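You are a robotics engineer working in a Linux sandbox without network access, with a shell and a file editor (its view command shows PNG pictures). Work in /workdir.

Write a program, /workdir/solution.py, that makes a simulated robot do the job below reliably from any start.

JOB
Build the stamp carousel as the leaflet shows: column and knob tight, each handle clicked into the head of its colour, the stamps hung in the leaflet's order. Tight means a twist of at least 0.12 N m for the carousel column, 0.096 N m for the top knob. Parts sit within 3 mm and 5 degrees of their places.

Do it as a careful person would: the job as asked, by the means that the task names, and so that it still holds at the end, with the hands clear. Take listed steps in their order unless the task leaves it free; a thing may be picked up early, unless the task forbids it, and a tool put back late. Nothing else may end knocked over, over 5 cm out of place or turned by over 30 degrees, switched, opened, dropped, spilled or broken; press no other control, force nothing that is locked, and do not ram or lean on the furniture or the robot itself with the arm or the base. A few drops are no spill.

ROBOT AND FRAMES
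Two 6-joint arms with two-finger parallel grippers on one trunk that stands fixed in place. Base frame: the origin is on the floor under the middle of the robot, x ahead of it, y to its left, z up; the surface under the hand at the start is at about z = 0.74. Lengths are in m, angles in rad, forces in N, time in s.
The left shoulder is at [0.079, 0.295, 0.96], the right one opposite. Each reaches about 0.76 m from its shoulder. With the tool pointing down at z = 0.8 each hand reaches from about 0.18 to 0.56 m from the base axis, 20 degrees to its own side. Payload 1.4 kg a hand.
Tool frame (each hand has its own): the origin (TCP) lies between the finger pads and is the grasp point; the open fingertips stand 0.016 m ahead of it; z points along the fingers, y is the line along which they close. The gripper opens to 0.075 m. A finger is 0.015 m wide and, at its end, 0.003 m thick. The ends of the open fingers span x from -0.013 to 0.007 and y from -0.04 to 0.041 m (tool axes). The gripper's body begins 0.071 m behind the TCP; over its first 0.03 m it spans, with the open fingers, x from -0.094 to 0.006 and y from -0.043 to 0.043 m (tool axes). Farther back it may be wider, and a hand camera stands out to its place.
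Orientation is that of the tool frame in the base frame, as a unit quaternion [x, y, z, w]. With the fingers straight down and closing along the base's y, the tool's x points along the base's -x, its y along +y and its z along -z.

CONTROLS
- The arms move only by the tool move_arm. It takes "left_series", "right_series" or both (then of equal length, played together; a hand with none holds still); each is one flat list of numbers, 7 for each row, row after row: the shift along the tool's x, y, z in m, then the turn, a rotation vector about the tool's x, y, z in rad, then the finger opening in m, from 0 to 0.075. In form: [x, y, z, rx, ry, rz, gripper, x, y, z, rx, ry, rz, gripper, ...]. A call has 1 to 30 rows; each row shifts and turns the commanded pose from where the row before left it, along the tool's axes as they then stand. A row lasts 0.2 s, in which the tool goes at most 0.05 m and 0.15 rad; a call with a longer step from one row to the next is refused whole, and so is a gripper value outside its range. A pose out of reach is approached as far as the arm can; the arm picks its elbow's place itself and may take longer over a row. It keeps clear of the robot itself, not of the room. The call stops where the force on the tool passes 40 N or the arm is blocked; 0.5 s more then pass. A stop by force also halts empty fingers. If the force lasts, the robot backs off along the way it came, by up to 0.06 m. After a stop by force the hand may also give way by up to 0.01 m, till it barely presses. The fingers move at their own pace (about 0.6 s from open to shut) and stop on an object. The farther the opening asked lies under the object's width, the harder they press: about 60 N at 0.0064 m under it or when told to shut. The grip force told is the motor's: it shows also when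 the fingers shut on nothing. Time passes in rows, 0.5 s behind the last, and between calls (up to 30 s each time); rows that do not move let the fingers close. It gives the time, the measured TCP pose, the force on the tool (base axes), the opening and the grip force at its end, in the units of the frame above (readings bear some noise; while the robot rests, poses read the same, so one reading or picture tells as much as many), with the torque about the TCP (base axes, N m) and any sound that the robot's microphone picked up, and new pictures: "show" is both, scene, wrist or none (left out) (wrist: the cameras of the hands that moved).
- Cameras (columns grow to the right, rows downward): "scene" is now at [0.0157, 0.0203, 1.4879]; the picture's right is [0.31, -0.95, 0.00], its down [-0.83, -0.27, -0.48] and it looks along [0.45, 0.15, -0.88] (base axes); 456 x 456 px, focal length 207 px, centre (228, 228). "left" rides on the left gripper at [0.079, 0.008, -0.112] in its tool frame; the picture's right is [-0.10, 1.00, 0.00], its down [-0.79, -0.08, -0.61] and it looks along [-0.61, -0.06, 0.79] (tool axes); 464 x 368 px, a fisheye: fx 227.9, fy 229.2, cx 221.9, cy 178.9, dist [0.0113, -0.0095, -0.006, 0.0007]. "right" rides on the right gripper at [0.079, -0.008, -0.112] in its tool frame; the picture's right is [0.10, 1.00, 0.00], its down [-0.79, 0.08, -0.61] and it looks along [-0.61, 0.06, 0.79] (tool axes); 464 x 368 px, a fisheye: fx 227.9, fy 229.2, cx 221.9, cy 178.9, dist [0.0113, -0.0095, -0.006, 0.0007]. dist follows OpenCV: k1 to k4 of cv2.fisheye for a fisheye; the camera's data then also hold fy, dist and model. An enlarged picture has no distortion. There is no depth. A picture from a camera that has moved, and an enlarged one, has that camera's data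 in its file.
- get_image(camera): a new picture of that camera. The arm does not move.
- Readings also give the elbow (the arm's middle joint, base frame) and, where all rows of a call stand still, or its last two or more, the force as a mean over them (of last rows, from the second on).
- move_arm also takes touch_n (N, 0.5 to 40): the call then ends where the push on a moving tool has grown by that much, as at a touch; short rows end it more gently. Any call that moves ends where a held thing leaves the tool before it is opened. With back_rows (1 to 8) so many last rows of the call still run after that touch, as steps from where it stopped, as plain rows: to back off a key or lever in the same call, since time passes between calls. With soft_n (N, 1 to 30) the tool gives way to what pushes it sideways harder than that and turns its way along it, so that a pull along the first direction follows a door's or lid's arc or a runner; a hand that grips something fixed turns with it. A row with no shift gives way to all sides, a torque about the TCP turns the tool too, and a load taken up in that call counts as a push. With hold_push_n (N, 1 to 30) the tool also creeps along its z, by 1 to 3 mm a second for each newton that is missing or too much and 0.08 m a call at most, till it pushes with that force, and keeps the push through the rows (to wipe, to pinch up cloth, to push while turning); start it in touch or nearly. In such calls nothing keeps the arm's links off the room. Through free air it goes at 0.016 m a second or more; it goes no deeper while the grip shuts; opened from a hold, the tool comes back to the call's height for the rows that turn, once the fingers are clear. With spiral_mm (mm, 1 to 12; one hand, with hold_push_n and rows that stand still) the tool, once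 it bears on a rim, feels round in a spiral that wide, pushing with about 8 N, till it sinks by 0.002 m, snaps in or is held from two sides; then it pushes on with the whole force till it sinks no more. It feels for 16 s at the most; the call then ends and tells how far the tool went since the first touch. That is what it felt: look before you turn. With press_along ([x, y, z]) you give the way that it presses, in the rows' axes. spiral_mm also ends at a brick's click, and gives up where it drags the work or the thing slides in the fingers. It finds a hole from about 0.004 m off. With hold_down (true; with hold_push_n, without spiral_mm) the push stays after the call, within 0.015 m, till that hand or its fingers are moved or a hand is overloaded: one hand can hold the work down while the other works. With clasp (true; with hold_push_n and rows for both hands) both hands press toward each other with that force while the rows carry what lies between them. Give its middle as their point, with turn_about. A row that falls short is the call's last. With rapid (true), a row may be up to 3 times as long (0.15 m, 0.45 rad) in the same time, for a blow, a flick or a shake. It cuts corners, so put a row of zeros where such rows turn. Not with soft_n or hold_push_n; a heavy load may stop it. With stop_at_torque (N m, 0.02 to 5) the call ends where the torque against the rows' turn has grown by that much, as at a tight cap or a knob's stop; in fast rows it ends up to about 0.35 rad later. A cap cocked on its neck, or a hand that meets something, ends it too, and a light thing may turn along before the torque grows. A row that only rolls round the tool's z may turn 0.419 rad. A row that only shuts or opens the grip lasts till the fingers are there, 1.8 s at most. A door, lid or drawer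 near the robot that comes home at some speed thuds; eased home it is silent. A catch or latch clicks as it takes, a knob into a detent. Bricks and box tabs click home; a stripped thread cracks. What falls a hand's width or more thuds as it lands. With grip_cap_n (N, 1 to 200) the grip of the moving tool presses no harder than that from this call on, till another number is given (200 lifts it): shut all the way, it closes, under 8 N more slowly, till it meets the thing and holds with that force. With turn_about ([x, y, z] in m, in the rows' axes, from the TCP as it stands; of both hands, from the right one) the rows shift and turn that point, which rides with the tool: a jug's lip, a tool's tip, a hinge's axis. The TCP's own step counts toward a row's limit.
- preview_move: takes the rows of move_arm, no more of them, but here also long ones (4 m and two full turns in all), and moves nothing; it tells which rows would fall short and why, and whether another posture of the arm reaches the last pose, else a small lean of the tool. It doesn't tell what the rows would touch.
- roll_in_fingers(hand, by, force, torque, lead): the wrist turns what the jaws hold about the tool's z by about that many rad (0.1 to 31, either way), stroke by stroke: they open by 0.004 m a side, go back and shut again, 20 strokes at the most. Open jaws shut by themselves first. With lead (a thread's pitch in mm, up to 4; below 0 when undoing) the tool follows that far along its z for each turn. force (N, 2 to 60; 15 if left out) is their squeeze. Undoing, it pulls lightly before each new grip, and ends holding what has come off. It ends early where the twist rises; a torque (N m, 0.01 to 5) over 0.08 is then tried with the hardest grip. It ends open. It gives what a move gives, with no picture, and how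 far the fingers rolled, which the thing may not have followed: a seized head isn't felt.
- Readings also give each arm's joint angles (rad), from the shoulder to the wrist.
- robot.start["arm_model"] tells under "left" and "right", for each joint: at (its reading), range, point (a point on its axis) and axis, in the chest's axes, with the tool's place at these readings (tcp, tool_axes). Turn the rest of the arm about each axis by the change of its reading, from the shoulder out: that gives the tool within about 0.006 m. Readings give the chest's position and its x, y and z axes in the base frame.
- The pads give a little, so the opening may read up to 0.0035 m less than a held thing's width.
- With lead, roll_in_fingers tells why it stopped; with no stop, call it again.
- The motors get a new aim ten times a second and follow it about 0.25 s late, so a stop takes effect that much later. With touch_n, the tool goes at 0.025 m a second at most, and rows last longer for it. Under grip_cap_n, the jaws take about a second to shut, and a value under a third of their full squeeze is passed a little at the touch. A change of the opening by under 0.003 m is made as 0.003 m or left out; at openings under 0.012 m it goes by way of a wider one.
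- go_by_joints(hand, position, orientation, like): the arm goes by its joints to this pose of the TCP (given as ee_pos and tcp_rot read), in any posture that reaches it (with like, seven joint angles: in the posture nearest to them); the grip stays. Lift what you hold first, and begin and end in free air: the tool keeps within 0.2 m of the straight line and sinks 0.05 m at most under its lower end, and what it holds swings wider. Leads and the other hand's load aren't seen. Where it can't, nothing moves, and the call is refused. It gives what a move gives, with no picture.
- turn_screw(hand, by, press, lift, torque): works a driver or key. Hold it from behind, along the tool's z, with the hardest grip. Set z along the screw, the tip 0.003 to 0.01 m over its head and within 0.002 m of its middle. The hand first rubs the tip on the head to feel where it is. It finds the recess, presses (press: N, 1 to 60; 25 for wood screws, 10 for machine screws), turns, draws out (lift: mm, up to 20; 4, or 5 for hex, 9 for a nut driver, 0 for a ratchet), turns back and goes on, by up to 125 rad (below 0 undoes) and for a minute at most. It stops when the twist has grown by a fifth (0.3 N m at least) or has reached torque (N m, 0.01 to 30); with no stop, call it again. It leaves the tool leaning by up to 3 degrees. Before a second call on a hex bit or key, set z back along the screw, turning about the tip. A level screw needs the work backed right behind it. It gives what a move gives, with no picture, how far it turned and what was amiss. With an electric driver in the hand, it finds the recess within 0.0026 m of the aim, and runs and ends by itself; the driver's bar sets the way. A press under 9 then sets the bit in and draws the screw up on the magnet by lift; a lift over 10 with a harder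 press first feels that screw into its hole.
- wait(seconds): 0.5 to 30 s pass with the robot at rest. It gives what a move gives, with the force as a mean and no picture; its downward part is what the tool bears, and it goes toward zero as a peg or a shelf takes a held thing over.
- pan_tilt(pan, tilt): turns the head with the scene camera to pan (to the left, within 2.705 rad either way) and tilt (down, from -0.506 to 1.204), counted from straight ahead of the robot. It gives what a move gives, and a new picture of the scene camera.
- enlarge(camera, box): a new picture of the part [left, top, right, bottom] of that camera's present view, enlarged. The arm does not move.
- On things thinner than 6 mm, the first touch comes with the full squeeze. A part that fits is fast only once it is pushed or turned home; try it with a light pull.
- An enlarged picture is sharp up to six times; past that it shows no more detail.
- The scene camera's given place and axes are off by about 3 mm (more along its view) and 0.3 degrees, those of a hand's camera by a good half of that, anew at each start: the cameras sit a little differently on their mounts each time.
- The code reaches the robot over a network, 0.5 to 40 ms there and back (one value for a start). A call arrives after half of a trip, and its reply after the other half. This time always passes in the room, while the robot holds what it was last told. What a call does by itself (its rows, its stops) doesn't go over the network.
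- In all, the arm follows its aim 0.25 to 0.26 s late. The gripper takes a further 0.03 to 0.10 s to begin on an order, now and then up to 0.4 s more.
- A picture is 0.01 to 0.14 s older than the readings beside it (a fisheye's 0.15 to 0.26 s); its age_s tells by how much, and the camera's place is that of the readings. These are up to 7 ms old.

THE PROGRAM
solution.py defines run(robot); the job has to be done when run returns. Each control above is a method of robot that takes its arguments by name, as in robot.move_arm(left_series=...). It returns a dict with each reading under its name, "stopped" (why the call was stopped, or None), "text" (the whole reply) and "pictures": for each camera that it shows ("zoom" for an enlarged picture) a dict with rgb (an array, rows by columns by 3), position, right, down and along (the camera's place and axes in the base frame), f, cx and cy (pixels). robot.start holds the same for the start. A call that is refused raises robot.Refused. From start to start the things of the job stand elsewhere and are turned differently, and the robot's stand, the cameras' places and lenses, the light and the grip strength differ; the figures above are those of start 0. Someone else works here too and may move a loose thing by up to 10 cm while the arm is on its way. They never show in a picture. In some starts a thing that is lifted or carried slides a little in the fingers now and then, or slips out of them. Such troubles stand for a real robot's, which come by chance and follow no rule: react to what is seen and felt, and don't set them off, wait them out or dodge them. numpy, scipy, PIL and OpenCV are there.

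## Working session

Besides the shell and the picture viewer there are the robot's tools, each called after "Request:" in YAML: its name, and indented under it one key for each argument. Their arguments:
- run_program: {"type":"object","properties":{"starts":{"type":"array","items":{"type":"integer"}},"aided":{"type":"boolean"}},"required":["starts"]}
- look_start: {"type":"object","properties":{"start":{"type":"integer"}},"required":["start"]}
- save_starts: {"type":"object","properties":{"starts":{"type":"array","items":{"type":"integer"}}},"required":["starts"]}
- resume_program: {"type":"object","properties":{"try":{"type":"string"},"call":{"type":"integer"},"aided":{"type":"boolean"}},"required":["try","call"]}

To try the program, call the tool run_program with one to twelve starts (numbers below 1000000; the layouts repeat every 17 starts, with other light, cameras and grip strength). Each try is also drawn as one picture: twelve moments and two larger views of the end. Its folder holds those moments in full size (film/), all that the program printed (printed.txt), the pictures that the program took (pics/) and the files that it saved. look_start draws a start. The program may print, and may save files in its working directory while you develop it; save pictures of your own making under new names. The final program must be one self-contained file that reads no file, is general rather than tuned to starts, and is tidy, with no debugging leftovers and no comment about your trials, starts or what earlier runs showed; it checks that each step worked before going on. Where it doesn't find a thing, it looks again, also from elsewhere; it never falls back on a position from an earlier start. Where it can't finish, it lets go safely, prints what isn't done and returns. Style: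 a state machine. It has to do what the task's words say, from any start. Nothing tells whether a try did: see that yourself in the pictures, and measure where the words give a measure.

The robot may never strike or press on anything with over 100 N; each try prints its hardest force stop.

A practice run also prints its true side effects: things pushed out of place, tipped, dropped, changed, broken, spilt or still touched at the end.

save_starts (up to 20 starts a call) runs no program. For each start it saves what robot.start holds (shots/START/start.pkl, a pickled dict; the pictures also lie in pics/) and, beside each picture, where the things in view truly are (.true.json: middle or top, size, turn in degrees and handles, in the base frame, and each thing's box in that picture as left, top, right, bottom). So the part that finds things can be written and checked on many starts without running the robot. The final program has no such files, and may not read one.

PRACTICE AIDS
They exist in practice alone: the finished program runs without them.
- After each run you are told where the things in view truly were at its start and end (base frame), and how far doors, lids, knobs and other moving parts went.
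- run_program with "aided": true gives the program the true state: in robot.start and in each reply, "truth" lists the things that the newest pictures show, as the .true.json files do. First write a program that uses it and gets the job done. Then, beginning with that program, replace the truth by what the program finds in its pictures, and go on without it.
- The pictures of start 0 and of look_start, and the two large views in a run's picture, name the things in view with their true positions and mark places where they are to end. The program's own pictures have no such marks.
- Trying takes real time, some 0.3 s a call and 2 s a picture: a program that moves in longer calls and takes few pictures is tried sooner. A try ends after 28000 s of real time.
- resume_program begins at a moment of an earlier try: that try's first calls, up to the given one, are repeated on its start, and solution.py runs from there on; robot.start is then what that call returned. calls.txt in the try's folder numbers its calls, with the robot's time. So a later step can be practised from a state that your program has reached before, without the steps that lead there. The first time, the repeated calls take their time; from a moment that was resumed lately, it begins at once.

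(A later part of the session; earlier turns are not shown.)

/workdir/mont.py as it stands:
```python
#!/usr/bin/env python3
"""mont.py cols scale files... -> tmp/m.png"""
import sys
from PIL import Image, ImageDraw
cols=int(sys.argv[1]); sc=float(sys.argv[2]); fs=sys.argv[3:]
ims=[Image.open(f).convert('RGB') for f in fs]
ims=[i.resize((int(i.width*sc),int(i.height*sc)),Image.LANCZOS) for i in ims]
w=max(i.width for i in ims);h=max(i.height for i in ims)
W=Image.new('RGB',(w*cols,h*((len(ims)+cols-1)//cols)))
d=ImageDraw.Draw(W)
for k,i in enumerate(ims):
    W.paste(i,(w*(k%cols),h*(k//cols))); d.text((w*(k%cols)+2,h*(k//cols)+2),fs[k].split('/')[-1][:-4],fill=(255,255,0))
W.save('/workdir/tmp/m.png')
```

Request:
run_program:
  starts: [34,35,36,39,40,41,42,43,44,45,46,47]

```text
start 34: the program ran to its end; ended at 1471 s after 824 calls; force stops 0; side effects: none; picture: runs/052_start34/film.png
truly, at the start (base frame, m): carousel foot middle [0.418, 0.264, 0.757], turned -169.0 degrees; stamp wheel middle [0.442, 0.45, 0.752], turned -17.0 degrees; brass collar middle [0.395, 0.112, 0.745], turned -8.0 degrees; stamp head middle [0.341, 0.029, 0.752], turned -74.0 degrees; stamp head middle [0.315, 0.183, 0.752], turned 6.0 degrees; stamp head middle [0.288, 0.089, 0.752], turned 155.0 degrees; stamp head middle [0.631, -0.178, 0.752], turned -127.0 degrees; stamp head middle [0.644, -0.008, 0.752], turned -115.0 degrees; stamp head middle [0.336, -0.175, 0.752], turned 66.0 degrees; carousel column middle [0.5, 0.063, 0.751], turned 134.0 degrees; top knob middle [0.551, 0.052, 0.754], turned 13.0 degrees; stamp handle middle [0.468, 0.13, 0.752], turned 138.0 degrees; stamp handle middle [0.3, -0.073, 0.752], turned 83.0 degrees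; stamp handle middle [0.544, 0.262, 0.752], turned -136.0 degrees; stamp handle middle [0.374, -0.074, 0.752], turned 45.0 degrees; stamp handle middle [0.542, 0.159, 0.752], turned -82.0 degrees
truly, at the end (base frame, m): carousel foot middle [0.359, 0.321, 0.757], turned -170.0 degrees; stamp wheel middle [0.359, 0.322, 0.869], turned -31.0 degrees; brass collar middle [0.359, 0.322, 0.887], turned 29.0 degrees; stamp head middle [0.34, 0.032, 0.752], turned -74.0 degrees; stamp head middle [0.315, 0.183, 0.752], turned 6.0 degrees; stamp head middle [0.288, 0.089, 0.752], turned 155.0 degrees; stamp head middle [0.631, -0.178, 0.752], turned -127.0 degrees; stamp head middle [0.644, -0.008, 0.752], turned -115.0 degrees; stamp head middle [0.336, -0.175, 0.752], turned 66.0 degrees; top knob middle [0.359, 0.321, 0.907], turned 171.0 degrees; stamp handle middle [0.34, 0.032, 0.787], turned 38.0 degrees; stamp handle middle [0.3, -0.073, 0.752], turned 83.0 degrees; stamp handle middle [0.544, 0.262, 0.752], turned -136.0 degrees; stamp handle middle [0.374, -0.074, 0.752], turned 45.0 degrees; stamp handle middle [0.542, 0.159, 0.752], turned -82.0 degrees; stamp handle middle [0.531, -0.06, 0.778], turned -90.0 degrees
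[467] Setback: the red head is not where it was
[559] Setback: the red head is nowhere to be seen
[603] Setback: the red head is nowhere to be seen
[647] Setback: the red head is nowhere to be seen
[691] Setback: the red head is nowhere to be seen
[735] Setback: the red head is nowhere to be seen
[779] Setback: the red head is nowhere to be seen
[824] Not done: red stamp, orange stamp, yellow stamp, green stamp, blue stamp, purple stamp
calls 824 robot 1471 s real 2103 s

start 35: the program ran to its end; ended at 2050 s after 1060 calls; force stops 0; side effects: none; picture: runs/052_start35/film.png
truly, at the start (base frame, m): carousel foot middle [0.51, -0.04, 0.757], turned 93.0 degrees; stamp wheel middle [0.518, 0.316, 0.752], turned 177.0 degrees; brass collar middle [0.428, 0.088, 0.745], turned 137.0 degrees; stamp head middle [0.318, -0.199, 0.752], turned 176.0 degrees; stamp head middle [0.393, -0.025, 0.752], turned -3.0 degrees; stamp head middle [0.417, -0.193, 0.752], turned -134.0 degrees; stamp head middle [0.358, -0.126, 0.752], turned -45.0 degrees; stamp head middle [0.413, -0.122, 0.752], turned 12.0 degrees; stamp head middle [0.428, -0.358, 0.752], turned 51.0 degrees; carousel column middle [0.355, 0.236, 0.751], turned -179.0 degrees; top knob middle [0.452, 0.186, 0.754], turned -18.0 degrees; stamp handle middle [0.357, -0.284, 0.752], turned -165.0 degrees; stamp handle middle [0.599, 0.133, 0.752], turned -155.0 degrees; stamp handle middle [0.515, 0.109, 0.752], turned -27.0 degrees; stamp handle middle [0.725, -0.24, 0.752], turned 107.0 degrees; stamp handle middle [0.547, -0.315, 0.752], turned -177.0 degrees
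truly, at the end (base frame, m): carousel foot middle [0.376, 0.26, 0.757], turned 60.0 degrees; stamp wheel middle [0.375, 0.259, 0.869], turned -137.0 degrees; brass collar middle [0.375, 0.259, 0.887], turned -180.0 degrees; stamp head middle [0.333, 0.22, 0.819], turned 85.0 degrees; stamp head middle [0.388, 0.202, 0.819], turned 10.0 degrees; top knob middle [0.376, 0.26, 0.907], turned 125.0 degrees; stamp handle middle [0.43, 0.243, 0.853], turned 174.0 degrees; stamp handle middle [0.418, 0.3, 0.853], turned -19.0 degrees; stamp handle middle [0.362, 0.318, 0.853], turned 106.0 degrees; stamp handle middle [0.32, 0.276, 0.853], turned 145.0 degrees; stamp handle middle [0.332, 0.22, 0.853], turned -149.0 degrees; stamp handle middle [0.388, 0.202, 0.853], turned 142.0 degrees; care tray middle [0.46, 0.57, 0.755], turned -90.0 degrees; handle block middle [0.55, -0.21, 0.748], turned -90.0 degrees
[601] Setback: the orange handle did not stay where it was put
[1060] The stamp carousel is built.
calls 1060 robot 2050 s real 2888 s

start 36: the program ran to its end; ended at 2052 s after 1084 calls; force stops 0; side effects: none; picture: runs/052_start36/film.png
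truly, at the start (base frame, m): carousel foot middle [0.458, 0.078, 0.757], turned -3.0 degrees; stamp wheel middle [0.541, 0.35, 0.752], turned 18.0 degrees; brass collar middle [0.531, 0.2, 0.745], turned -131.0 degrees; stamp head middle [0.332, 0.068, 0.752], turned -180.0 degrees; stamp head middle [0.369, -0.306, 0.752], turned 154.0 degrees; stamp head middle [0.425, -0.206, 0.752], turned 147.0 degrees; stamp head middle [0.441, -0.298, 0.752], turned 47.0 degrees; stamp head middle [0.402, -0.15, 0.752], turned 63.0 degrees; stamp head middle [0.525, -0.02, 0.752], turned -129.0 degrees; carousel column middle [0.629, 0.118, 0.751], turned -155.0 degrees; top knob middle [0.578, 0.147, 0.754], turned -72.0 degrees; stamp handle middle [0.535, -0.306, 0.752], turned -5.0 degrees; stamp handle middle [0.438, -0.091, 0.752], turned -45.0 degrees; stamp handle middle [0.616, -0.018, 0.752], turned 52.0 degrees; stamp handle middle [0.334, 0.232, 0.752], turned 64.0 degrees; stamp handle middle [0.693, -0.263, 0.752], turned 140.0 degrees
truly, at the end (base frame, m): carousel foot middle [0.384, 0.328, 0.757], turned -8.0 degrees; stamp wheel middle [0.383, 0.328, 0.869], turned 13.0 degrees; brass collar middle [0.383, 0.328, 0.887], turned -38.0 degrees; stamp head middle [0.327, 0.316, 0.819], turned 141.0 degrees; stamp head middle [0.367, 0.272, 0.819], turned 165.0 degrees; stamp head middle [0.421, 0.286, 0.819], turned -115.0 degrees; top knob middle [0.384, 0.328, 0.907], turned 13.0 degrees; stamp handle middle [0.441, 0.342, 0.853], turned -28.0 degrees; stamp handle middle [0.4, 0.384, 0.853], turned 153.0 degrees; stamp handle middle [0.344, 0.371, 0.853], turned -83.0 degrees; stamp handle middle [0.327, 0.316, 0.853], turned -162.0 degrees;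 stamp handle middle [0.367, 0.272, 0.853], turned -136.0 degrees; stamp handle middle [0.421, 0.286, 0.853], turned 152.0 degrees; care tray middle [0.46, 0.62, 0.755], turned -90.0 degrees
[1084] The stamp carousel is built.
calls 1084 robot 2052 s real 2844 s

start 39: the program ran to its end; ended at 1793 s after 960 calls; force stops 0; side effects: none; picture: runs/052_start39/film.png
truly, at the start (base frame, m): carousel foot middle [0.43, 0.06, 0.757], turned -90.0 degrees; stamp wheel middle [0.499, 0.358, 0.752], turned 92.0 degrees; brass collar middle [0.489, -0.031, 0.745], turned 43.0 degrees; stamp head middle [0.275, -0.259, 0.752], turned 141.0 degrees; stamp head middle [0.398, -0.137, 0.752], turned 76.0 degrees; stamp head middle [0.341, 0.028, 0.752], turned -116.0 degrees; stamp head middle [0.394, -0.283, 0.752], turned 13.0 degrees; stamp head middle [0.399, -0.048, 0.752], turned 156.0 degrees; stamp head middle [0.34, -0.17, 0.752], turned -71.0 degrees; carousel column middle [0.34, 0.243, 0.751], turned -170.0 degrees; top knob middle [0.535, 0.038, 0.754], turned 142.0 degrees; stamp handle middle [0.273, 0.115, 0.752], turned 165.0 degrees; stamp handle middle [0.55, 0.181, 0.752], turned -38.0 degrees; stamp handle middle [0.471, 0.206, 0.752], turned -86.0 degrees; stamp handle middle [0.55, -0.039, 0.752], turned 176.0 degrees; stamp handle middle [0.702, -0.242, 0.752], turned 119.0 degrees
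truly, at the end (base frame, m): carousel foot middle [0.352, 0.3, 0.757], turned -104.0 degrees; stamp wheel middle [0.352, 0.299, 0.869], turned 153.0 degrees; brass collar middle [0.352, 0.3, 0.887], turned 85.0 degrees; stamp head middle [0.403, 0.274, 0.818], turned -96.0 degrees; stamp head middle [0.341, 0.035, 0.752], turned -124.0 degrees; stamp head middle [0.394, -0.283, 0.752], turned 13.0 degrees; stamp head middle [0.399, -0.048, 0.752], turned 156.0 degrees; stamp head middle [0.34, -0.17, 0.752], turned -71.0 degrees; top knob middle [0.352, 0.3, 0.907], turned -106.0 degrees; stamp handle middle [0.404, 0.274, 0.852], turned 127.0 degrees; stamp handle middle [0.402, 0.332, 0.852], turned -155.0 degrees; stamp handle middle [0.341, 0.035, 0.787], turned 134.0 degrees; stamp handle middle [0.55, -0.039, 0.752], turned 176.0 degrees; stamp handle middle [0.702, -0.242, 0.752], turned 119.0 degrees; stamp handle middle [0.656, -0.155, 0.752], turned -176.0 degrees; care tray middle [0.41, 0.62, 0.755], turned -90.0 degrees
[770] Setback: the yellow handle is nowhere to be seen
[797] Setback: the yellow handle is nowhere to be seen
[824] Setback: the yellow handle is nowhere to be seen
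[851] Setback: the yellow handle is nowhere to be seen
[878] Setback: the yellow handle is nowhere to be seen
[905] Setback: the yellow handle is nowhere to be seen
[932] Setback: the yellow handle is nowhere to be seen
[960] Not done: yellow stamp, green stamp, blue stamp, purple stamp
calls 960 robot 1793 s real 2543 s

start 40: the program ran to its end; ended at 2060 s after 1100 calls; force stops 0; side effects: none; picture: runs/052_start40/film.png
truly, at the start (base frame, m): carousel foot middle [0.527, 0.201, 0.757], turned -79.0 degrees; stamp wheel middle [0.398, 0.403, 0.752], turned -144.0 degrees; brass collar middle [0.469, 0.018, 0.745], turned 163.0 degrees; stamp head middle [0.318, -0.091, 0.752], turned 168.0 degrees; stamp head middle [0.369, -0.183, 0.752], turned -163.0 degrees; stamp head middle [0.412, 0.251, 0.752], turned 98.0 degrees; stamp head middle [0.614, -0.188, 0.752], turned 108.0 degrees; stamp head middle [0.375, -0.068, 0.752], turned 123.0 degrees; stamp head middle [0.445, 0.076, 0.752], turned 151.0 degrees; carousel column middle [0.323, 0.113, 0.751], turned -176.0 degrees; top knob middle [0.549, 0.367, 0.754], turned 134.0 degrees; stamp handle middle [0.444, -0.157, 0.752], turned -13.0 degrees; stamp handle middle [0.524, -0.187, 0.752], turned 47.0 degrees; stamp handle middle [0.592, 0.025, 0.778], turned -90.0 degrees; stamp handle middle [0.319, -0.005, 0.752], turned 124.0 degrees; stamp handle middle [0.708, -0.103, 0.752], turned -102.0 degrees
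truly, at the end (base frame, m): carousel foot middle [0.393, 0.245, 0.757], turned -81.0 degrees; stamp wheel middle [0.393, 0.244, 0.869], turned -167.0 degrees; brass collar middle [0.393, 0.244, 0.887], turned -172.0 degrees; stamp head middle [0.337, 0.231, 0.819], turned -167.0 degrees; stamp head middle [0.434, 0.201, 0.819], turned 164.0 degrees; top knob middle [0.393, 0.245, 0.907], turned 136.0 degrees; stamp handle middle [0.45, 0.259, 0.853], turned -43.0 degrees; stamp handle middle [0.411, 0.301, 0.853], turned -93.0 degrees; stamp handle middle [0.354, 0.287, 0.853], turned 38.0 degrees; stamp handle middle [0.337, 0.231, 0.853], turned -65.0 degrees; stamp handle middle [0.377, 0.187, 0.853], turned -101.0 degrees; stamp handle middle [0.434, 0.201, 0.853], turned -80.0 degrees; care tray middle [0.46, 0.72, 0.755], turned -90.0 degrees
[41] Setback: the yellow head is not where it was
[1100] The stamp carousel is built.
calls 1100 robot 2060 s real 2876 s

start 41: the program ran to its end; ended at 2274 s after 1204 calls; force stops 0; side effects: none; picture: runs/052_start41/film.png
truly, at the start (base frame, m): carousel foot middle [0.478, 0.188, 0.757], turned -87.0 degrees; stamp wheel middle [0.453, 0.444, 0.752], turned -84.0 degrees; brass collar middle [0.515, 0.08, 0.745], turned 138.0 degrees; stamp head middle [0.381, 0.165, 0.752], turned 2.0 degrees; stamp head middle [0.405, -0.105, 0.752], turned -45.0 degrees; stamp head middle [0.607, 0.151, 0.752], turned 61.0 degrees; stamp head middle [0.435, -0.18, 0.752], turned -169.0 degrees; stamp head middle [0.389, 0.068, 0.752], turned 139.0 degrees; carousel column middle [0.343, 0.352, 0.751], turned -20.0 degrees; top knob middle [0.327, 0.401, 0.754], turned -102.0 degrees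; stamp handle middle [0.433, -0.026, 0.752], turned -56.0 degrees; stamp handle middle [0.344, -0.042, 0.752], turned -151.0 degrees; stamp handle middle [0.583, 0.067, 0.752], turned 170.0 degrees; stamp handle middle [0.545, 0.297, 0.752], turned 132.0 degrees; stamp handle middle [0.37, -0.174, 0.752], turned 46.0 degrees; stamp handle middle [0.681, -0.109, 0.752], turned 17.0 degrees
truly, at the end (base frame, m): carousel foot middle [0.431, 0.266, 0.757], turned -90.0 degrees; stamp wheel middle [0.431, 0.266, 0.869], turned 171.0 degrees; brass collar middle [0.431, 0.266, 0.887], turned 149.0 degrees; stamp head middle [0.374, 0.276, 0.819], turned -70.0 degrees; stamp head middle [0.394, 0.22, 0.819], turned 23.0 degrees; stamp head middle [0.451, 0.212, 0.819], turned 155.0 degrees; top knob middle [0.431, 0.266, 0.907], turned 154.0 degrees; stamp handle middle [0.489, 0.257, 0.853], turned -135.0 degrees; stamp handle middle [0.469, 0.312, 0.853], turned -17.0 degrees; stamp handle middle [0.411, 0.319, 0.853], turned 152.0 degrees; stamp handle middle [0.374, 0.276, 0.853], turned -118.0 degrees; stamp handle middle [0.394, 0.22, 0.853], turned -156.0 degrees; stamp handle middle [0.451, 0.212, 0.853], turned -51.0 degrees; care tray middle [0.46, 0.72, 0.755], turned -90.0 degrees
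[536] Setback: the red handle does not go onto the red head
[1204] The stamp carousel is built.
calls 1204 robot 2274 s real 3201 s

start 42: the program ran to its end; ended at 2132 s after 1109 calls; force stops 0; side effects: none; picture: runs/052_start42/film.png
truly, at the start (base frame, m): carousel foot middle [0.496, 0.145, 0.757], turned 86.0 degrees; stamp wheel middle [0.439, 0.347, 0.752], turned 61.0 degrees; brass collar middle [0.313, 0.012, 0.745], turned -18.0 degrees; stamp head middle [0.463, 0.017, 0.752], turned -175.0 degrees; stamp head middle [0.312, 0.2, 0.752], turned 164.0 degrees; stamp head middle [0.333, -0.178, 0.752], turned -82.0 degrees; stamp head middle [0.71, -0.163, 0.752], turned -47.0 degrees; stamp head middle [0.651, -0.225, 0.752], turned 119.0 degrees; stamp head middle [0.285, -0.047, 0.752], turned 137.0 degrees; carousel column middle [0.519, 0.023, 0.751], turned -46.0 degrees; top knob middle [0.377, 0.19, 0.754], turned 101.0 degrees; stamp handle middle [0.374, 0.081, 0.752], turned -115.0 degrees; stamp handle middle [0.399, -0.111, 0.752], turned -105.0 degrees; stamp handle middle [0.397, -0.236, 0.752], turned -153.0 degrees; stamp handle middle [0.263, 0.125, 0.752], turned 50.0 degrees; stamp handle middle [0.401, -0.008, 0.752], turned 58.0 degrees
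truly, at the end (base frame, m): carousel foot middle [0.409, 0.194, 0.757], turned 83.0 degrees; stamp wheel middle [0.408, 0.194, 0.869], turned 38.0 degrees; brass collar middle [0.408, 0.194, 0.887], turned 100.0 degrees; stamp head middle [0.355, 0.215, 0.819], turned -49.0 degrees; stamp head middle [0.362, 0.158, 0.819], turned 167.0 degrees; stamp head middle [0.418, 0.137, 0.819], turned 142.0 degrees; top knob middle [0.409, 0.194, 0.907], turned -163.0 degrees; stamp handle middle [0.463, 0.172, 0.853], turned -161.0 degrees; stamp handle middle [0.455, 0.23, 0.853], turned -129.0 degrees; stamp handle middle [0.401, 0.252, 0.853], turned 83.0 degrees; stamp handle middle [0.355, 0.215, 0.853], turned -49.0 degrees; stamp handle middle [0.362, 0.158, 0.853], turned -151.0 degrees; stamp handle middle [0.418, 0.137, 0.853], turned -62.0 degrees; care tray middle [0.41, 0.67, 0.755], turned -90.0 degrees
[1109] The stamp carousel is built.
calls 1109 robot 2132 s real 3055 s

start 43: the program ran to its end; ended at 2195 s after 1179 calls; force stops 0; side effects: none; picture: runs/052_start43/film.png
truly, at the start (base frame, m): carousel foot middle [0.48, 0.16, 0.757], turned -90.0 degrees; stamp wheel middle [0.43, 0.455, 0.752], turned -109.0 degrees; brass collar middle [0.623, 0.199, 0.745], turned -78.0 degrees; stamp head middle [0.429, -0.11, 0.752], turned -50.0 degrees; stamp head middle [0.654, -0.18, 0.752], turned -69.0 degrees; stamp head middle [0.351, 0.101, 0.752], turned 79.0 degrees; stamp head middle [0.575, 0.064, 0.752], turned 114.0 degrees; stamp head middle [0.423, -0.005, 0.752], turned 177.0 degrees; stamp head middle [0.588, -0.194, 0.752], turned 22.0 degrees; carousel column middle [0.464, 0.046, 0.751], turned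 -99.0 degrees; top knob middle [0.514, 0.281, 0.754], turned 45.0 degrees; stamp handle middle [0.392, 0.271, 0.752], turned 133.0 degrees; stamp handle middle [0.338, -0.078, 0.752], turned -108.0 degrees; stamp handle middle [0.6, 0.136, 0.752], turned -148.0 degrees; stamp handle middle [0.352, 0.012, 0.752], turned -106.0 degrees; stamp handle middle [0.703, -0.092, 0.752], turned -11.0 degrees
truly, at the end (base frame, m): carousel foot middle [0.411, 0.254, 0.757], turned -100.0 degrees; stamp wheel middle [0.41, 0.253, 0.869], turned 156.0 degrees; brass collar middle [0.41, 0.254, 0.887], turned -106.0 degrees; stamp head middle [0.357, 0.277, 0.819], turned 128.0 degrees; stamp head middle [0.363, 0.218, 0.819], turned -140.0 degrees; stamp head middle [0.417, 0.196, 0.819], turned 86.0 degrees; top knob middle [0.411, 0.254, 0.907], turned -43.0 degrees; stamp handle middle [0.462, 0.229, 0.853], turned -159.0 degrees; stamp handle middle [0.458, 0.287, 0.853], turned -68.0 degrees; stamp handle middle [0.405, 0.312, 0.853], turned -2.0 degrees; stamp handle middle [0.357, 0.277, 0.853], turned -174.0 degrees; stamp handle middle [0.363, 0.218, 0.853], turned -161.0 degrees; stamp handle middle [0.417, 0.196, 0.853], turned -84.0 degrees; care tray middle [0.46, 0.72, 0.755], turned -90.0 degrees
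[240] Setback: the column does not go onto the foot
[1179] The stamp carousel is built.
calls 1179 robot 2195 s real 2971 s

start 44: the program ran to its end; ended at 2160 s after 1147 calls; force stops 0; side effects: none; picture: runs/052_start44/film.png
truly, at the start (base frame, m): carousel foot middle [0.461, 0.191, 0.757], turned 31.0 degrees; stamp wheel middle [0.455, 0.457, 0.752], turned -107.0 degrees; brass collar middle [0.283, 0.335, 0.745], turned -109.0 degrees; stamp head middle [0.336, -0.186, 0.752], turned -170.0 degrees; stamp head middle [0.409, -0.164, 0.752], turned -114.0 degrees; stamp head middle [0.515, 0.081, 0.752], turned -104.0 degrees; stamp head middle [0.381, -0.106, 0.752], turned 29.0 degrees; stamp head middle [0.412, -0.002, 0.752], turned 80.0 degrees; stamp head middle [0.408, 0.055, 0.752], turned 89.0 degrees; carousel column middle [0.467, 0.313, 0.751], turned -41.0 degrees; top knob middle [0.333, 0.299, 0.754], turned -168.0 degrees; stamp handle middle [0.256, 0.162, 0.748], turned -142.0 degrees; stamp handle middle [0.636, -0.215, 0.752], turned -164.0 degrees; stamp handle middle [0.695, -0.094, 0.752], turned -89.0 degrees; stamp handle middle [0.335, 0.16, 0.752], turned 126.0 degrees; stamp handle middle [0.339, -0.009, 0.752], turned -103.0 degrees
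truly, at the end (base frame, m): carousel foot middle [0.435, 0.279, 0.757], turned 28.0 degrees; stamp wheel middle [0.435, 0.278, 0.869], turned -57.0 degrees; brass collar middle [0.435, 0.278, 0.887], turned 136.0 degrees; stamp head middle [0.378, 0.276, 0.819], turned 94.0 degrees; stamp head middle [0.407, 0.226, 0.819], turned 142.0 degrees; stamp head middle [0.466, 0.229, 0.819], turned -11.0 degrees; top knob middle [0.435, 0.279, 0.907], turned -90.0 degrees; stamp handle middle [0.492, 0.281, 0.853], turned -169.0 degrees; stamp handle middle [0.463, 0.33, 0.853], turned 172.0 degrees; stamp handle middle [0.403, 0.328, 0.853], turned -96.0 degrees; stamp handle middle [0.378, 0.276, 0.853], turned 156.0 degrees; stamp handle middle [0.407, 0.226, 0.853], turned -125.0 degrees; stamp handle middle [0.466, 0.229, 0.853], turned 98.0 degrees; care tray middle [0.41, 0.72, 0.755], turned -90.0 degrees
[1044] Setback: the left arm stopped: stopped in row 8 (left hand): the held thing left the tool; the commanded pose is now the measured one
[1067] Setback: the left arm stopped: stopped in row 6 (left hand): the held thing left the tool; the commanded pose is now the measured one
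[1147] The stamp carousel is built.
calls 1147 robot 2160 s real 2976 s

start 45: the program ran to its end; ended at 1312 s after 663 calls; force stops 0; side effects: none; picture: runs/052_start45/film.png
truly, at the start (base frame, m): carousel foot middle [0.378, 0.133, 0.757], turned -89.0 degrees; stamp wheel middle [0.361, 0.317, 0.752], turned -3.0 degrees; brass collar middle [0.221, 0.2, 0.745], turned 26.0 degrees; stamp head middle [0.351, -0.122, 0.752], turned -68.0 degrees; stamp head middle [0.387, -0.234, 0.752], turned -105.0 degrees; stamp head middle [0.497, 0.101, 0.752], turned 81.0 degrees; stamp head middle [0.266, 0.064, 0.752], turned 142.0 degrees; stamp head middle [0.256, -0.127, 0.752], turned -107.0 degrees; stamp head middle [0.276, 0.131, 0.752], turned 42.0 degrees; carousel column middle [0.504, 0.175, 0.751], turned 57.0 degrees; top knob middle [0.242, 0.253, 0.754], turned -81.0 degrees; stamp handle middle [0.491, 0.033, 0.752], turned 41.0 degrees; stamp handle middle [0.623, -0.186, 0.752], turned -24.0 degrees; stamp handle middle [0.504, -0.24, 0.752], turned 6.0 degrees; stamp handle middle [0.388, 0.017, 0.752], turned -157.0 degrees; stamp handle middle [0.322, -0.208, 0.752], turned -139.0 degrees
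truly, at the end (base frame, m): carousel foot middle [0.41, 0.174, 0.757], turned -90.0 degrees; stamp wheel middle [0.41, 0.175, 0.869], turned -24.0 degrees; stamp head middle [0.351, -0.122, 0.752], turned -68.0 degrees; stamp head middle [0.387, -0.234, 0.752], turned -105.0 degrees; stamp head middle [0.5, 0.328, 0.752], turned 101.0 degrees; stamp head middle [0.266, 0.064, 0.752], turned 142.0 degrees; stamp head middle [0.256, -0.127, 0.752], turned -107.0 degrees; stamp head middle [0.276, 0.131, 0.752], turned 42.0 degrees; carousel column middle [0.41, 0.174, 0.833], turned 0.0 degrees; top knob middle [0.41, 0.174, 0.907], turned -120.0 degrees; stamp handle middle [0.271, 0.33, 0.752], turned 40.0 degrees; stamp handle middle [0.623, -0.186, 0.752], turned -24.0 degrees; stamp handle middle [0.504, -0.24, 0.752], turned 6.0 degrees; stamp handle middle [0.388, 0.017, 0.752], turned -157.0 degrees; stamp handle middle [0.322, -0.208, 0.752], turned -139.0 degrees; stamp handle middle [0.299, -0.008, 0.752], turned 125.0 degrees
[496] Setback: the left arm did not get to where it was sent
[522] Setback: the left arm did not get to where it was sent
[548] Setback: the left arm did not get to where it was sent
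[574] Setback: the left arm did not get to where it was sent
[600] Setback: the left arm did not get to where it was sent
[625] Setback: the left arm did not get to where it was sent
[650] Setback: the left arm did not get to where it was sent
[663] Not done: red stamp, orange stamp, yellow stamp, green stamp, blue stamp, purple stamp
calls 663 robot 1311 s real 1898 s

start 46: the program ran to its end; ended at 2200 s after 1183 calls; force stops 0; side effects: none; picture: runs/052_start46/film.png
truly, at the start (base frame, m): carousel foot middle [0.43, 0.11, 0.757], turned -90.0 degrees; stamp wheel middle [0.389, 0.388, 0.752], turned 26.0 degrees; brass collar middle [0.384, 0.201, 0.745], turned 13.0 degrees; stamp head middle [0.349, -0.075, 0.752], turned -8.0 degrees; stamp head middle [0.322, -0.026, 0.752], turned -87.0 degrees; stamp head middle [0.334, -0.153, 0.752], turned -174.0 degrees; stamp head middle [0.402, -0.151, 0.752], turned 65.0 degrees; stamp head middle [0.399, -0.24, 0.752], turned 133.0 degrees; stamp head middle [0.613, -0.116, 0.752], turned -11.0 degrees; carousel column middle [0.511, 0.204, 0.751], turned -105.0 degrees; top knob middle [0.294, 0.242, 0.754], turned -58.0 degrees; stamp handle middle [0.571, 0.183, 0.752], turned -180.0 degrees; stamp handle middle [0.469, -0.235, 0.752], turned 30.0 degrees; stamp handle middle [0.578, 0.1, 0.752], turned -111.0 degrees; stamp handle middle [0.461, 0.025, 0.752], turned 9.0 degrees; stamp handle middle [0.311, -0.23, 0.752], turned -70.0 degrees
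truly, at the end (base frame, m): carousel foot middle [0.359, 0.237, 0.757], turned -94.0 degrees; stamp wheel middle [0.359, 0.237, 0.869], turned 56.0 degrees; brass collar middle [0.359, 0.237, 0.887], turned -32.0 degrees; stamp head middle [0.392, 0.285, 0.819], turned -30.0 degrees; stamp head middle [0.334, 0.29, 0.819], turned -160.0 degrees; stamp head middle [0.301, 0.241, 0.819], turned 161.0 degrees; stamp head middle [0.327, 0.189, 0.819], turned -119.0 degrees; stamp head middle [0.381, 0.055, 0.752], turned 19.0 degrees; carousel column middle [0.359, 0.237, 0.833], turned 150.0 degrees; top knob middle [0.359, 0.237, 0.907], turned 66.0 degrees; stamp handle middle [0.417, 0.233, 0.853], turned 52.0 degrees; stamp handle middle [0.392, 0.285, 0.853], turned 180.0 degrees; stamp handle middle [0.334, 0.29, 0.853], turned 102.0 degrees; stamp handle middle [0.301, 0.241, 0.853], turned -159.0 degrees; stamp handle middle [0.327, 0.189, 0.853], turned -126.0 degrees; stamp handle middle [0.554, 0.052, 0.752], turned 84.0 degrees
[525] Setback: the red head is not where it was
[1077] Setback: the purple handle is not where it was
[1091] Setback: the purple handle is not where it was
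[1108] Setback: the purple handle is nowhere to be seen
[1123] Setback: the purple handle is nowhere to be seen
[1138] Setback: the purple handle is nowhere to be seen
[1153] Setback: the purple handle is nowhere to be seen
[1168] Setback: the purple handle is nowhere to be seen
[1183] Not done: purple stamp
calls 1183 robot 2200 s real 3045 s

start 47: the program ran to its end; ended at 2101 s after 1155 calls; force stops 0; side effects: none; picture: runs/052_start47/film.png
truly, at the start (base frame, m): carousel foot middle [0.487, 0.153, 0.757], turned -94.0 degrees; stamp wheel middle [0.546, 0.343, 0.752], turned -113.0 degrees; brass collar middle [0.342, 0.159, 0.745], turned 30.0 degrees; stamp head middle [0.375, -0.035, 0.752], turned 130.0 degrees; stamp head middle [0.698, -0.196, 0.752], turned -114.0 degrees; stamp head middle [0.592, 0.106, 0.752], turned -159.0 degrees; stamp head middle [0.529, 0.036, 0.752], turned -96.0 degrees; stamp head middle [0.37, 0.023, 0.752], turned -171.0 degrees; stamp head middle [0.348, -0.136, 0.752], turned -47.0 degrees; carousel column middle [0.338, 0.237, 0.749], turned 97.0 degrees; top knob middle [0.614, 0.023, 0.754], turned -52.0 degrees; stamp handle middle [0.517, -0.241, 0.752], turned -86.0 degrees; stamp handle middle [0.452, -0.049, 0.752], turned 58.0 degrees; stamp handle middle [0.452, 0.043, 0.752], turned 112.0 degrees; stamp handle middle [0.414, -0.226, 0.752], turned -149.0 degrees; stamp handle middle [0.436, -0.151, 0.752], turned 14.0 degrees
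truly, at the end (base frame, m): carousel foot middle [0.384, 0.305, 0.757], turned -108.0 degrees; stamp wheel middle [0.383, 0.304, 0.869], turned -120.0 degrees; brass collar middle [0.383, 0.304, 0.887], turned 102.0 degrees; stamp head middle [0.325, 0.305, 0.819], turned -45.0 degrees; stamp head middle [0.355, 0.253, 0.819], turned 117.0 degrees; stamp head middle [0.413, 0.255, 0.819], turned -19.0 degrees; top knob middle [0.384, 0.305, 0.907], turned 34.0 degrees; stamp handle middle [0.443, 0.305, 0.853], turned 128.0 degrees; stamp handle middle [0.412, 0.356, 0.853], turned -92.0 degrees; stamp handle middle [0.354, 0.356, 0.853], turned -98.0 degrees; stamp handle middle [0.325, 0.305, 0.853], turned -115.0 degrees; stamp handle middle [0.355, 0.253, 0.853], turned -132.0 degrees; stamp handle middle [0.413, 0.255, 0.853], turned 115.0 degrees; care tray middle [0.46, 0.67, 0.755], turned -90.0 degrees
[316] Setback: the knob is not where it was
[812] Setback: the right arm did not get to where it was sent
[824] Setback: the right arm did not get to where it was sent
[1155] The stamp carousel is built.
calls 1155 robot 2101 s real 2845 s
```

```bash
cd /workdir/runs; grep -n '' 052_start34/log.txt | awk -F: '{print}' | sed -n '/\[4[0-9][0-9]\] take red/,+45p' | cut -c1-170 | head -90
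```

```text
250:  [455] take red handle left grip 1 lean 60 merit -0.70 at [468.5 111.2 753.6]
251:  [457] locate(0) 0.94 [ 0.2 -0.2  0.2 -0.3 -0.6 -0.8]
252:  [457] sight red handle 0.93 [-0.1  0.1 -0.  -3.5]
253:  [460] settle(2) [ 0.3  0.2  0.7 -0.9  2.7  2.9]
254:  [462] settle(1) [-0.2 -0.8  0.7 -3.   3.4 -2. ]
255:  [463] took: opening 25.2 (width 26.0)
256:  [466] locate(0) 0.89 [-0.4 -0.5 -0.3  0.7  0.3 -0.3]
257:  [467] hold 0.92 [-0.2  0.4 -0.  -0.1  0.2  0.2]
258:  [467] sight red head 0.30 [0. 0. 0. 0.]
259:!! [467] Setback: the red head is not where it was
260:== [467] RECOVER ['red stamp']  robot 982 s, real 1368 s
261:  [468] put red handle at [428.2 138.2 753.6]
262:  [471] locate(0) 0.90 [ 0.1  0.2 -0.3  1.6 -3.4 -1.8]
263:  [471] hold 0.93 [ 0.3 -0.2 -0.  -0.   0.   0. ]
264:  [476] locate(0) 0.86 [-0.1 -0.3 -0.6  0.4 -1.  -1.2]
265:  [476] sight red handle 0.92 [-7.4  2.5 -0.  84.6]
266:== [476] LOOK ['red stamp']  robot 1004 s, real 1399 s
267:  [486] sight foot 0.90 [-0. -0. -0. -0.]
268:== [486] JOIN ['red stamp']  robot 1011 s, real 1414 s
269:  [486] take red handle left grip 0 lean 50 merit -0.32 at [420.  141.7 753.6]
270:  [489] locate(0) 0.91 [ 0.   0.3 -0.7  0.7 -4.3 -2.7]
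271:  [489] sight red handle 0.93 [ 0.1 -0.1 -0.  -4.5]
272:  [492] settle(2) [-0.3 -0.2  0.2  4.7  3.5 -0.3]
273:  [495] settle(2) [ 0.7  0.4  0.8 -0.6 -0.4  2.2]
274:  [496] took: opening 25.2 (width 26.0)
275:  [500] locate(0) 0.88 [-0.6  0.  -0.6  2.3 -2.1 -1.1]
276:  [501] hold 0.89 [-1.5  0.1 -0.  -0.1  0.9  0.1]
277:  [501] sight red head 0.86 [ 0.1 -0.3  0.   0. ]
278:  [502] lower 28.7 () -> [ 0.2 -0.7 29.7] [1.4 4.7]
279:  [510] lower 19.7 (1.0,) -> [-0.1  1.2 18.9] [-0.6 -5.4]
280:  [511] lower 14.7 (1.0,) -> [-1.1  1.8 14.1] [ 6.2 -2.9]
281:== [514] LOOK ['red stamp']  robot 1072 s, real 1485 s
282:  [525] sight foot 0.89 [-0. -0. -0. -0.]
283:  [525] confirm moved red handle [-0.6  2.8 -0.   0. ]
284:  [525] sought red head: None
285:  [527] locate(0) 0.87 [ 0.5 -0.3  0.6 -1.4 -1.1 -0.5]
286:  [530] sought red head: None
287:  [532] locate(0) 0.88 [-0.2 -0.4 -0.3  1.7 -2.3 -3. ]
288:  [539] sought red head: None
289:  [541] locate(0) 0.95 [-0.3 -0.7  0.5 -0.7  1.  -1.9]
290:  [543] sought red head: None
291:  [546] locate(0) 0.95 [ 0.4  0.4  0.5  2.5 -1.6 -0.8]
292:  [547] sought red head: None
293:  [549] locate(0) 0.88 [-1.  -0.6  0.1 -2.4  2.9  0.5]
294:  [555] sought red head: None
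295:  [557] locate(0) 0.93 [-0.4  0.6 -0.1  1.8  0.1  0.9]
```

```bash
cd /workdir/runs; grep -B45 -m1 '!!' 052_start39/log.txt | cut -c1-170; echo ......; grep -B14 -A14 -m1 '!!' 052_start45/log.txt | cut -c1-170; grep -E '^49[0-9] ' 052_start45/moves.txt
```

```text
  [675] wheel tilt 36 stamps [-0.3  0.5 -0. ] [ 1.5 -0.7  0. ]
== [675] JOIN ['yellow stamp']  robot 1335 s, real 1902 s
  [675] take yellow handle left grip 1 lean 50 merit -0.77 at [481.  229.6 753.6]
  [677] locate(0) 0.82 [ 0.5 -0.2 -1.9  4.1 -0.9  7.5]
  [677] sight yellow handle 0.85 [-0.3 -0.5 -0.  15.5]
  [680] settle(2) [-0.5  0.2  0.8 -6.3  5.5  5.6]
  [685] settle(4) [ 0.   0.7  0.  -0.9  2.9  0.8]
  [686] took: opening 25.0 (width 26.0)
  [690] locate(0) 0.83 [0.5 0.1 0.7 1.  0.5 1.8]
  [691] hold 0.68 [-0.1  0.5  0.  -0.9 -0.2  1. ]
  [691] sight yellow head 0.81 [ 0.4 -0.1  0.  -0. ]
  [692] lower 28.7 () -> [ 0.6  0.5 26.8] [-1.8 -7.3]
  [699] lower 19.7 (1.0,) -> [ 7.4 -7.1 26.6] [-26.4  27. ]
  [700] lower 28.7 () -> [ 1.8  0.4 24.8] [ -5.6 -10.4]
  [707] lower 19.7 (1.0,) -> [ 6.8 -8.4 26.6] [-24.7  27.8]
  [708] lower 28.7 () -> [ 1.6  0.5 24.1] [-4.6 -6.2]
  [709] locate(0) 0.80 [-0.3 -1.   0.6  0.9  1.   0.9]
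  [710] hold 0.76 [  0.5  -0.3  -0.5  -1.1 -22.6   1.3]
  [710] sight yellow head 0.74 [ 0.5 -0.   0.   0. ]
  [711] lower 28.7 () -> [ 1.5 -0.7 26.5] [-3.8 -6.7]
  [719] lower 19.7 (1.0,) -> [11.2 -7.2 27.2] [-35.2  25.3]
  [720] lower 28.7 () -> [ 1.4  0.9 25. ] [-1.4 -6. ]
  [728] lower 19.7 (1.0,) -> [10.5 -7.3 27.1] [-34.3  21.4]
  [729] lower 28.7 () -> [ 0.1  0.7 24.9] [ 2.8 -5.3]
  [730] locate(0) 0.80 [ 0.6 -0.4  0.4  1.6  0.   1.7]
  [731] hold 0.85 [ 0.1 -0.1  0.  -0.8  0.   0.9]
  [731] sight yellow head 0.76 [ 0.4  0.1 -0.   0.1]
  [732] lower 28.7 () -> [-0.4  0.4 25.1] [ 6.5 -6.7]
  [735] lower 19.7 (1.0,) -> [ 3.5 -7.2 26. ] [-10.2  26. ]
  [736] lower 28.7 () -> [ 0.5  1.2 25.3] [ -2.9 -10. ]
  [739] lower 19.7 (1.0,) -> [ 0.4  2.1 17.9] [ 8.9 -8.3]
  [740] lower 14.7 (1.0,) -> [ 3.4 -2.4 18. ] [-3.5  6.2]
== [743] LOOK ['yellow stamp']  robot 1464 s, real 2068 s
  [753] sight foot 0.86 [-0.  0. -0.  0.]
  [753] wheel tilt 36 stamps [-0.3  0.6 -0. ] [ 1.5 -0.6  0. ]
  [753] sought yellow head: (array([365.4,  40.2, 751.7]), 'tilt 180', 'moved 32.8')
  [753] sought yellow handle: None
  [755] locate(0) 0.89 [ 0.4  0.1  1.6 -3.   1.7  1.8]
  [758] sought yellow handle: None
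  [760] locate(0) 0.83 [ 0.5 -0.8 -0.4  1.2  3.1  0.3]
  [762] sought yellow handle: None
  [765] locate(0) 0.97 [ 0.1  0.6  0.5  2.6 -1.6  2.1]
  [766] sought yellow handle: None
  [768] locate(0) 0.87 [-0.1  0.6 -0.3  1.6  0.4  2.3]
  [770] sought yellow handle: None
!! [770] Setback: the yellow handle is nowhere to be seen
......
  [463] took: opening 25.2 (width 26.0)
  [464] put red handle at [270.3 311.6 753.6]
  [467] locate(0) 0.84 [ 0.3 -0.3 -0.4 -0.   0.2 -2.4]
  [467] hold 0.92 [-0.6  0.3 -0.  -0.   0.  -0. ]
  [472] locate(0) 0.90 [ 0.1  0.2  0.   0.3  0.  -1.7]
  [472] sight red handle 0.79 [-0.  -0.4 -0.  -2.9]
== [472] LOOK ['red stamp']  robot 1016 s, real 1467 s
  [483] sight foot 0.88 [-0.  -0.  -0.  -0.1]
== [483] JOIN ['red stamp']  robot 1026 s, real 1483 s
  [483] take red handle left grip 0 lean 50 merit -0.36 at [269.8 310.7 753.6]
  [486] locate(0) 0.92 [ 0.7  0.9 -0.7 -0.2 -0.8 -2.5]
  [486] sight red handle 0.87 [-0.1 -0.1 -0.  -4.4]
  [494] settle(7) [  9.7 -15.2   4.  -26.4 -42.8 -21.2]
  [496] took: opening 35.6 (width 26.0)
!! [496] Setback: the left arm did not get to where it was sent
== [496] RECOVER ['red stamp']  robot 1054 s, real 1520 s
== [498] LOOK ['red stamp']  robot 1058 s, real 1525 s
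  [509] sight foot 0.86 [ 0.6  0.3 -0.  88.4]
== [509] JOIN ['red stamp']  robot 1068 s, real 1543 s
  [509] take red handle left grip 0 lean 50 merit -0.36 at [269.7 310.6 753.6]
  [512] locate(0) 0.90 [ 0.9  0.7 -0.9 -1.1 -1.8  1. ]
  [512] sight red handle 0.87 [ 0. -0. -0.  4.]
  [520] settle(7) [  2.1  -5.9   2.   -3.2 -12.7 -17. ]
  [522] took: opening 35.6 (width 26.0)
!! [522] Setback: the left arm did not get to where it was sent
== [522] RECOVER ['red stamp']  robot 1096 s, real 1578 s
== [524] LOOK ['red stamp']  robot 1099 s, real 1583 s
  [535] sight foot 0.86 [  0.1  -0.   -0.  -41.4]
== [535] JOIN ['red stamp']  robot 1109 s, real 1602 s
490 l 1045.1 rows 1 a [-0.57, 0.53, 2.33, 0.57, 0.48, -0.95] short [36.4 29.2  0.5 29.8 -0.9  1.4] pull [38.2 27.2  0.7 28.6  7.2  3. ] 
491 l 1046.5 rows 1 a [-0.57, 0.53, 2.32, 0.57, 0.48, -0.95] short [35.8 30.   2.2 25.1 -0.2  0.6] pull [39.2 29.4  2.3 25.8  7.9  2.6] 
492 l 1047.8 rows 1 a [-0.57, 0.53, 2.32, 0.57, 0.48, -0.95] short [36.3 31.2  1.6 25.8  0.5 -1.8] pull [39.6 31.9  1.8 27.7  8.4  0.5] 
493 l 1049.1 rows 1 a [-0.57, 0.54, 2.32, 0.58, 0.48, -0.94] short [38.3 31.3  3.  23.6 -0.  -1.7] pull [41.3 31.9  3.1 25.7  8.   0.2] 
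494 l 1050.4 rows 1 a [-0.57, 0.54, 2.31, 0.58, 0.48, -0.94] short [37.6 30.6  5.3 21.   0.3 -1. ] pull [40.7 31.2  5.2 23.4  8.3  0.9] 
495 l 1053.3 rows 9 a [-0.58, 0.55, 2.35, 0.41, 0.49, -1.0] short [79.2 58.6 13.  78.5  2.  -2.2] pull [69.9 51.8 12.7 70.1  8.6 -0.4] 
498 l 1057.7 rows 8 a [-0.58, 0.5, 2.29, 0.7, 0.47, -0.92] short [-1.6  2.9 -1.   5.4 -1.2  5.9] pull [ 2.7 -0.3 -0.9  3.4  5.7  7. ] 
```

```bash
cd /workdir/runs; ls 052_start34/v | sed -n '/04[6-9]/,/0535/p' | tr '\n' ' '; python3 ../mont.py 3 0.9 052_start34/v/0467_0.jpg 052_start34/v/0467_1.jpg 052_start34/v/0501_1.jpg; cp ../tmp/m.png ../tmp/m1.png; python3 - <<'EOF'
import cv2
a=cv2.imread('052_start34/v/0525_0.jpg');b=cv2.imread('052_start39/v/0753_0.jpg');print(a.shape)
def crop(im,x,y): 
    u,v=int((.64-y)*1000),int((.98-x)*1000);return cv2.resize(im[v-130:v+90,u-110:u+110],None,fx=3,fy=3,interpolation=cv2.INTER_CUBIC)
import numpy as np
cv2.imwrite('../tmp/m2.png',np.hstack([crop(a,.34,.03),crop(b,.34,.035)]))
EOF
```

```text
0467_0.jpg 0467_1.jpg 0471_0.jpg 0476_0.jpg 0486_0.jpg 0489_0.jpg 0501_0.jpg 0501_1.jpg 0525_0.jpg 0530_0.jpg 0539_0.jpg 0543_0.jpg 0547_0.jpg 0555_0.jpg 0559_0.jpg 0569_0.jpg 0574_0.jpg 0583_0.jpg 0587_0.jpg 0591_0.jpg 0599_0.jpg 0603_0.jpg 0613_0.jpg 0618_0.jpg 0627_0.jpg 0631_0.jpg 0635_0.jpg 0643_0.jpg 0647_0.jpg 0657_0.jpg 0662_0.jpg 0671_0.jpg 0675_0.jpg 0679_0.jpg 0687_0.jpg 0691_0.jpg 0701_0.jpg 0706_0.jpg 0715_0.jpg 0719_0.jpg 0723_0.jpg 0731_0.jpg 0735_0.jpg 0745_0.jpg 0750_0.jpg 0759_0.jpg 0763_0.jpg 0767_0.jpg 0775_0.jpg 0779_0.jpg 0789_0.jpg 0794_0.jpg 0803_0.jpg 0807_0.jpg 0811_0.jpg 0819_0.jpg 0823_0.jpg (880, 1160, 3)
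```

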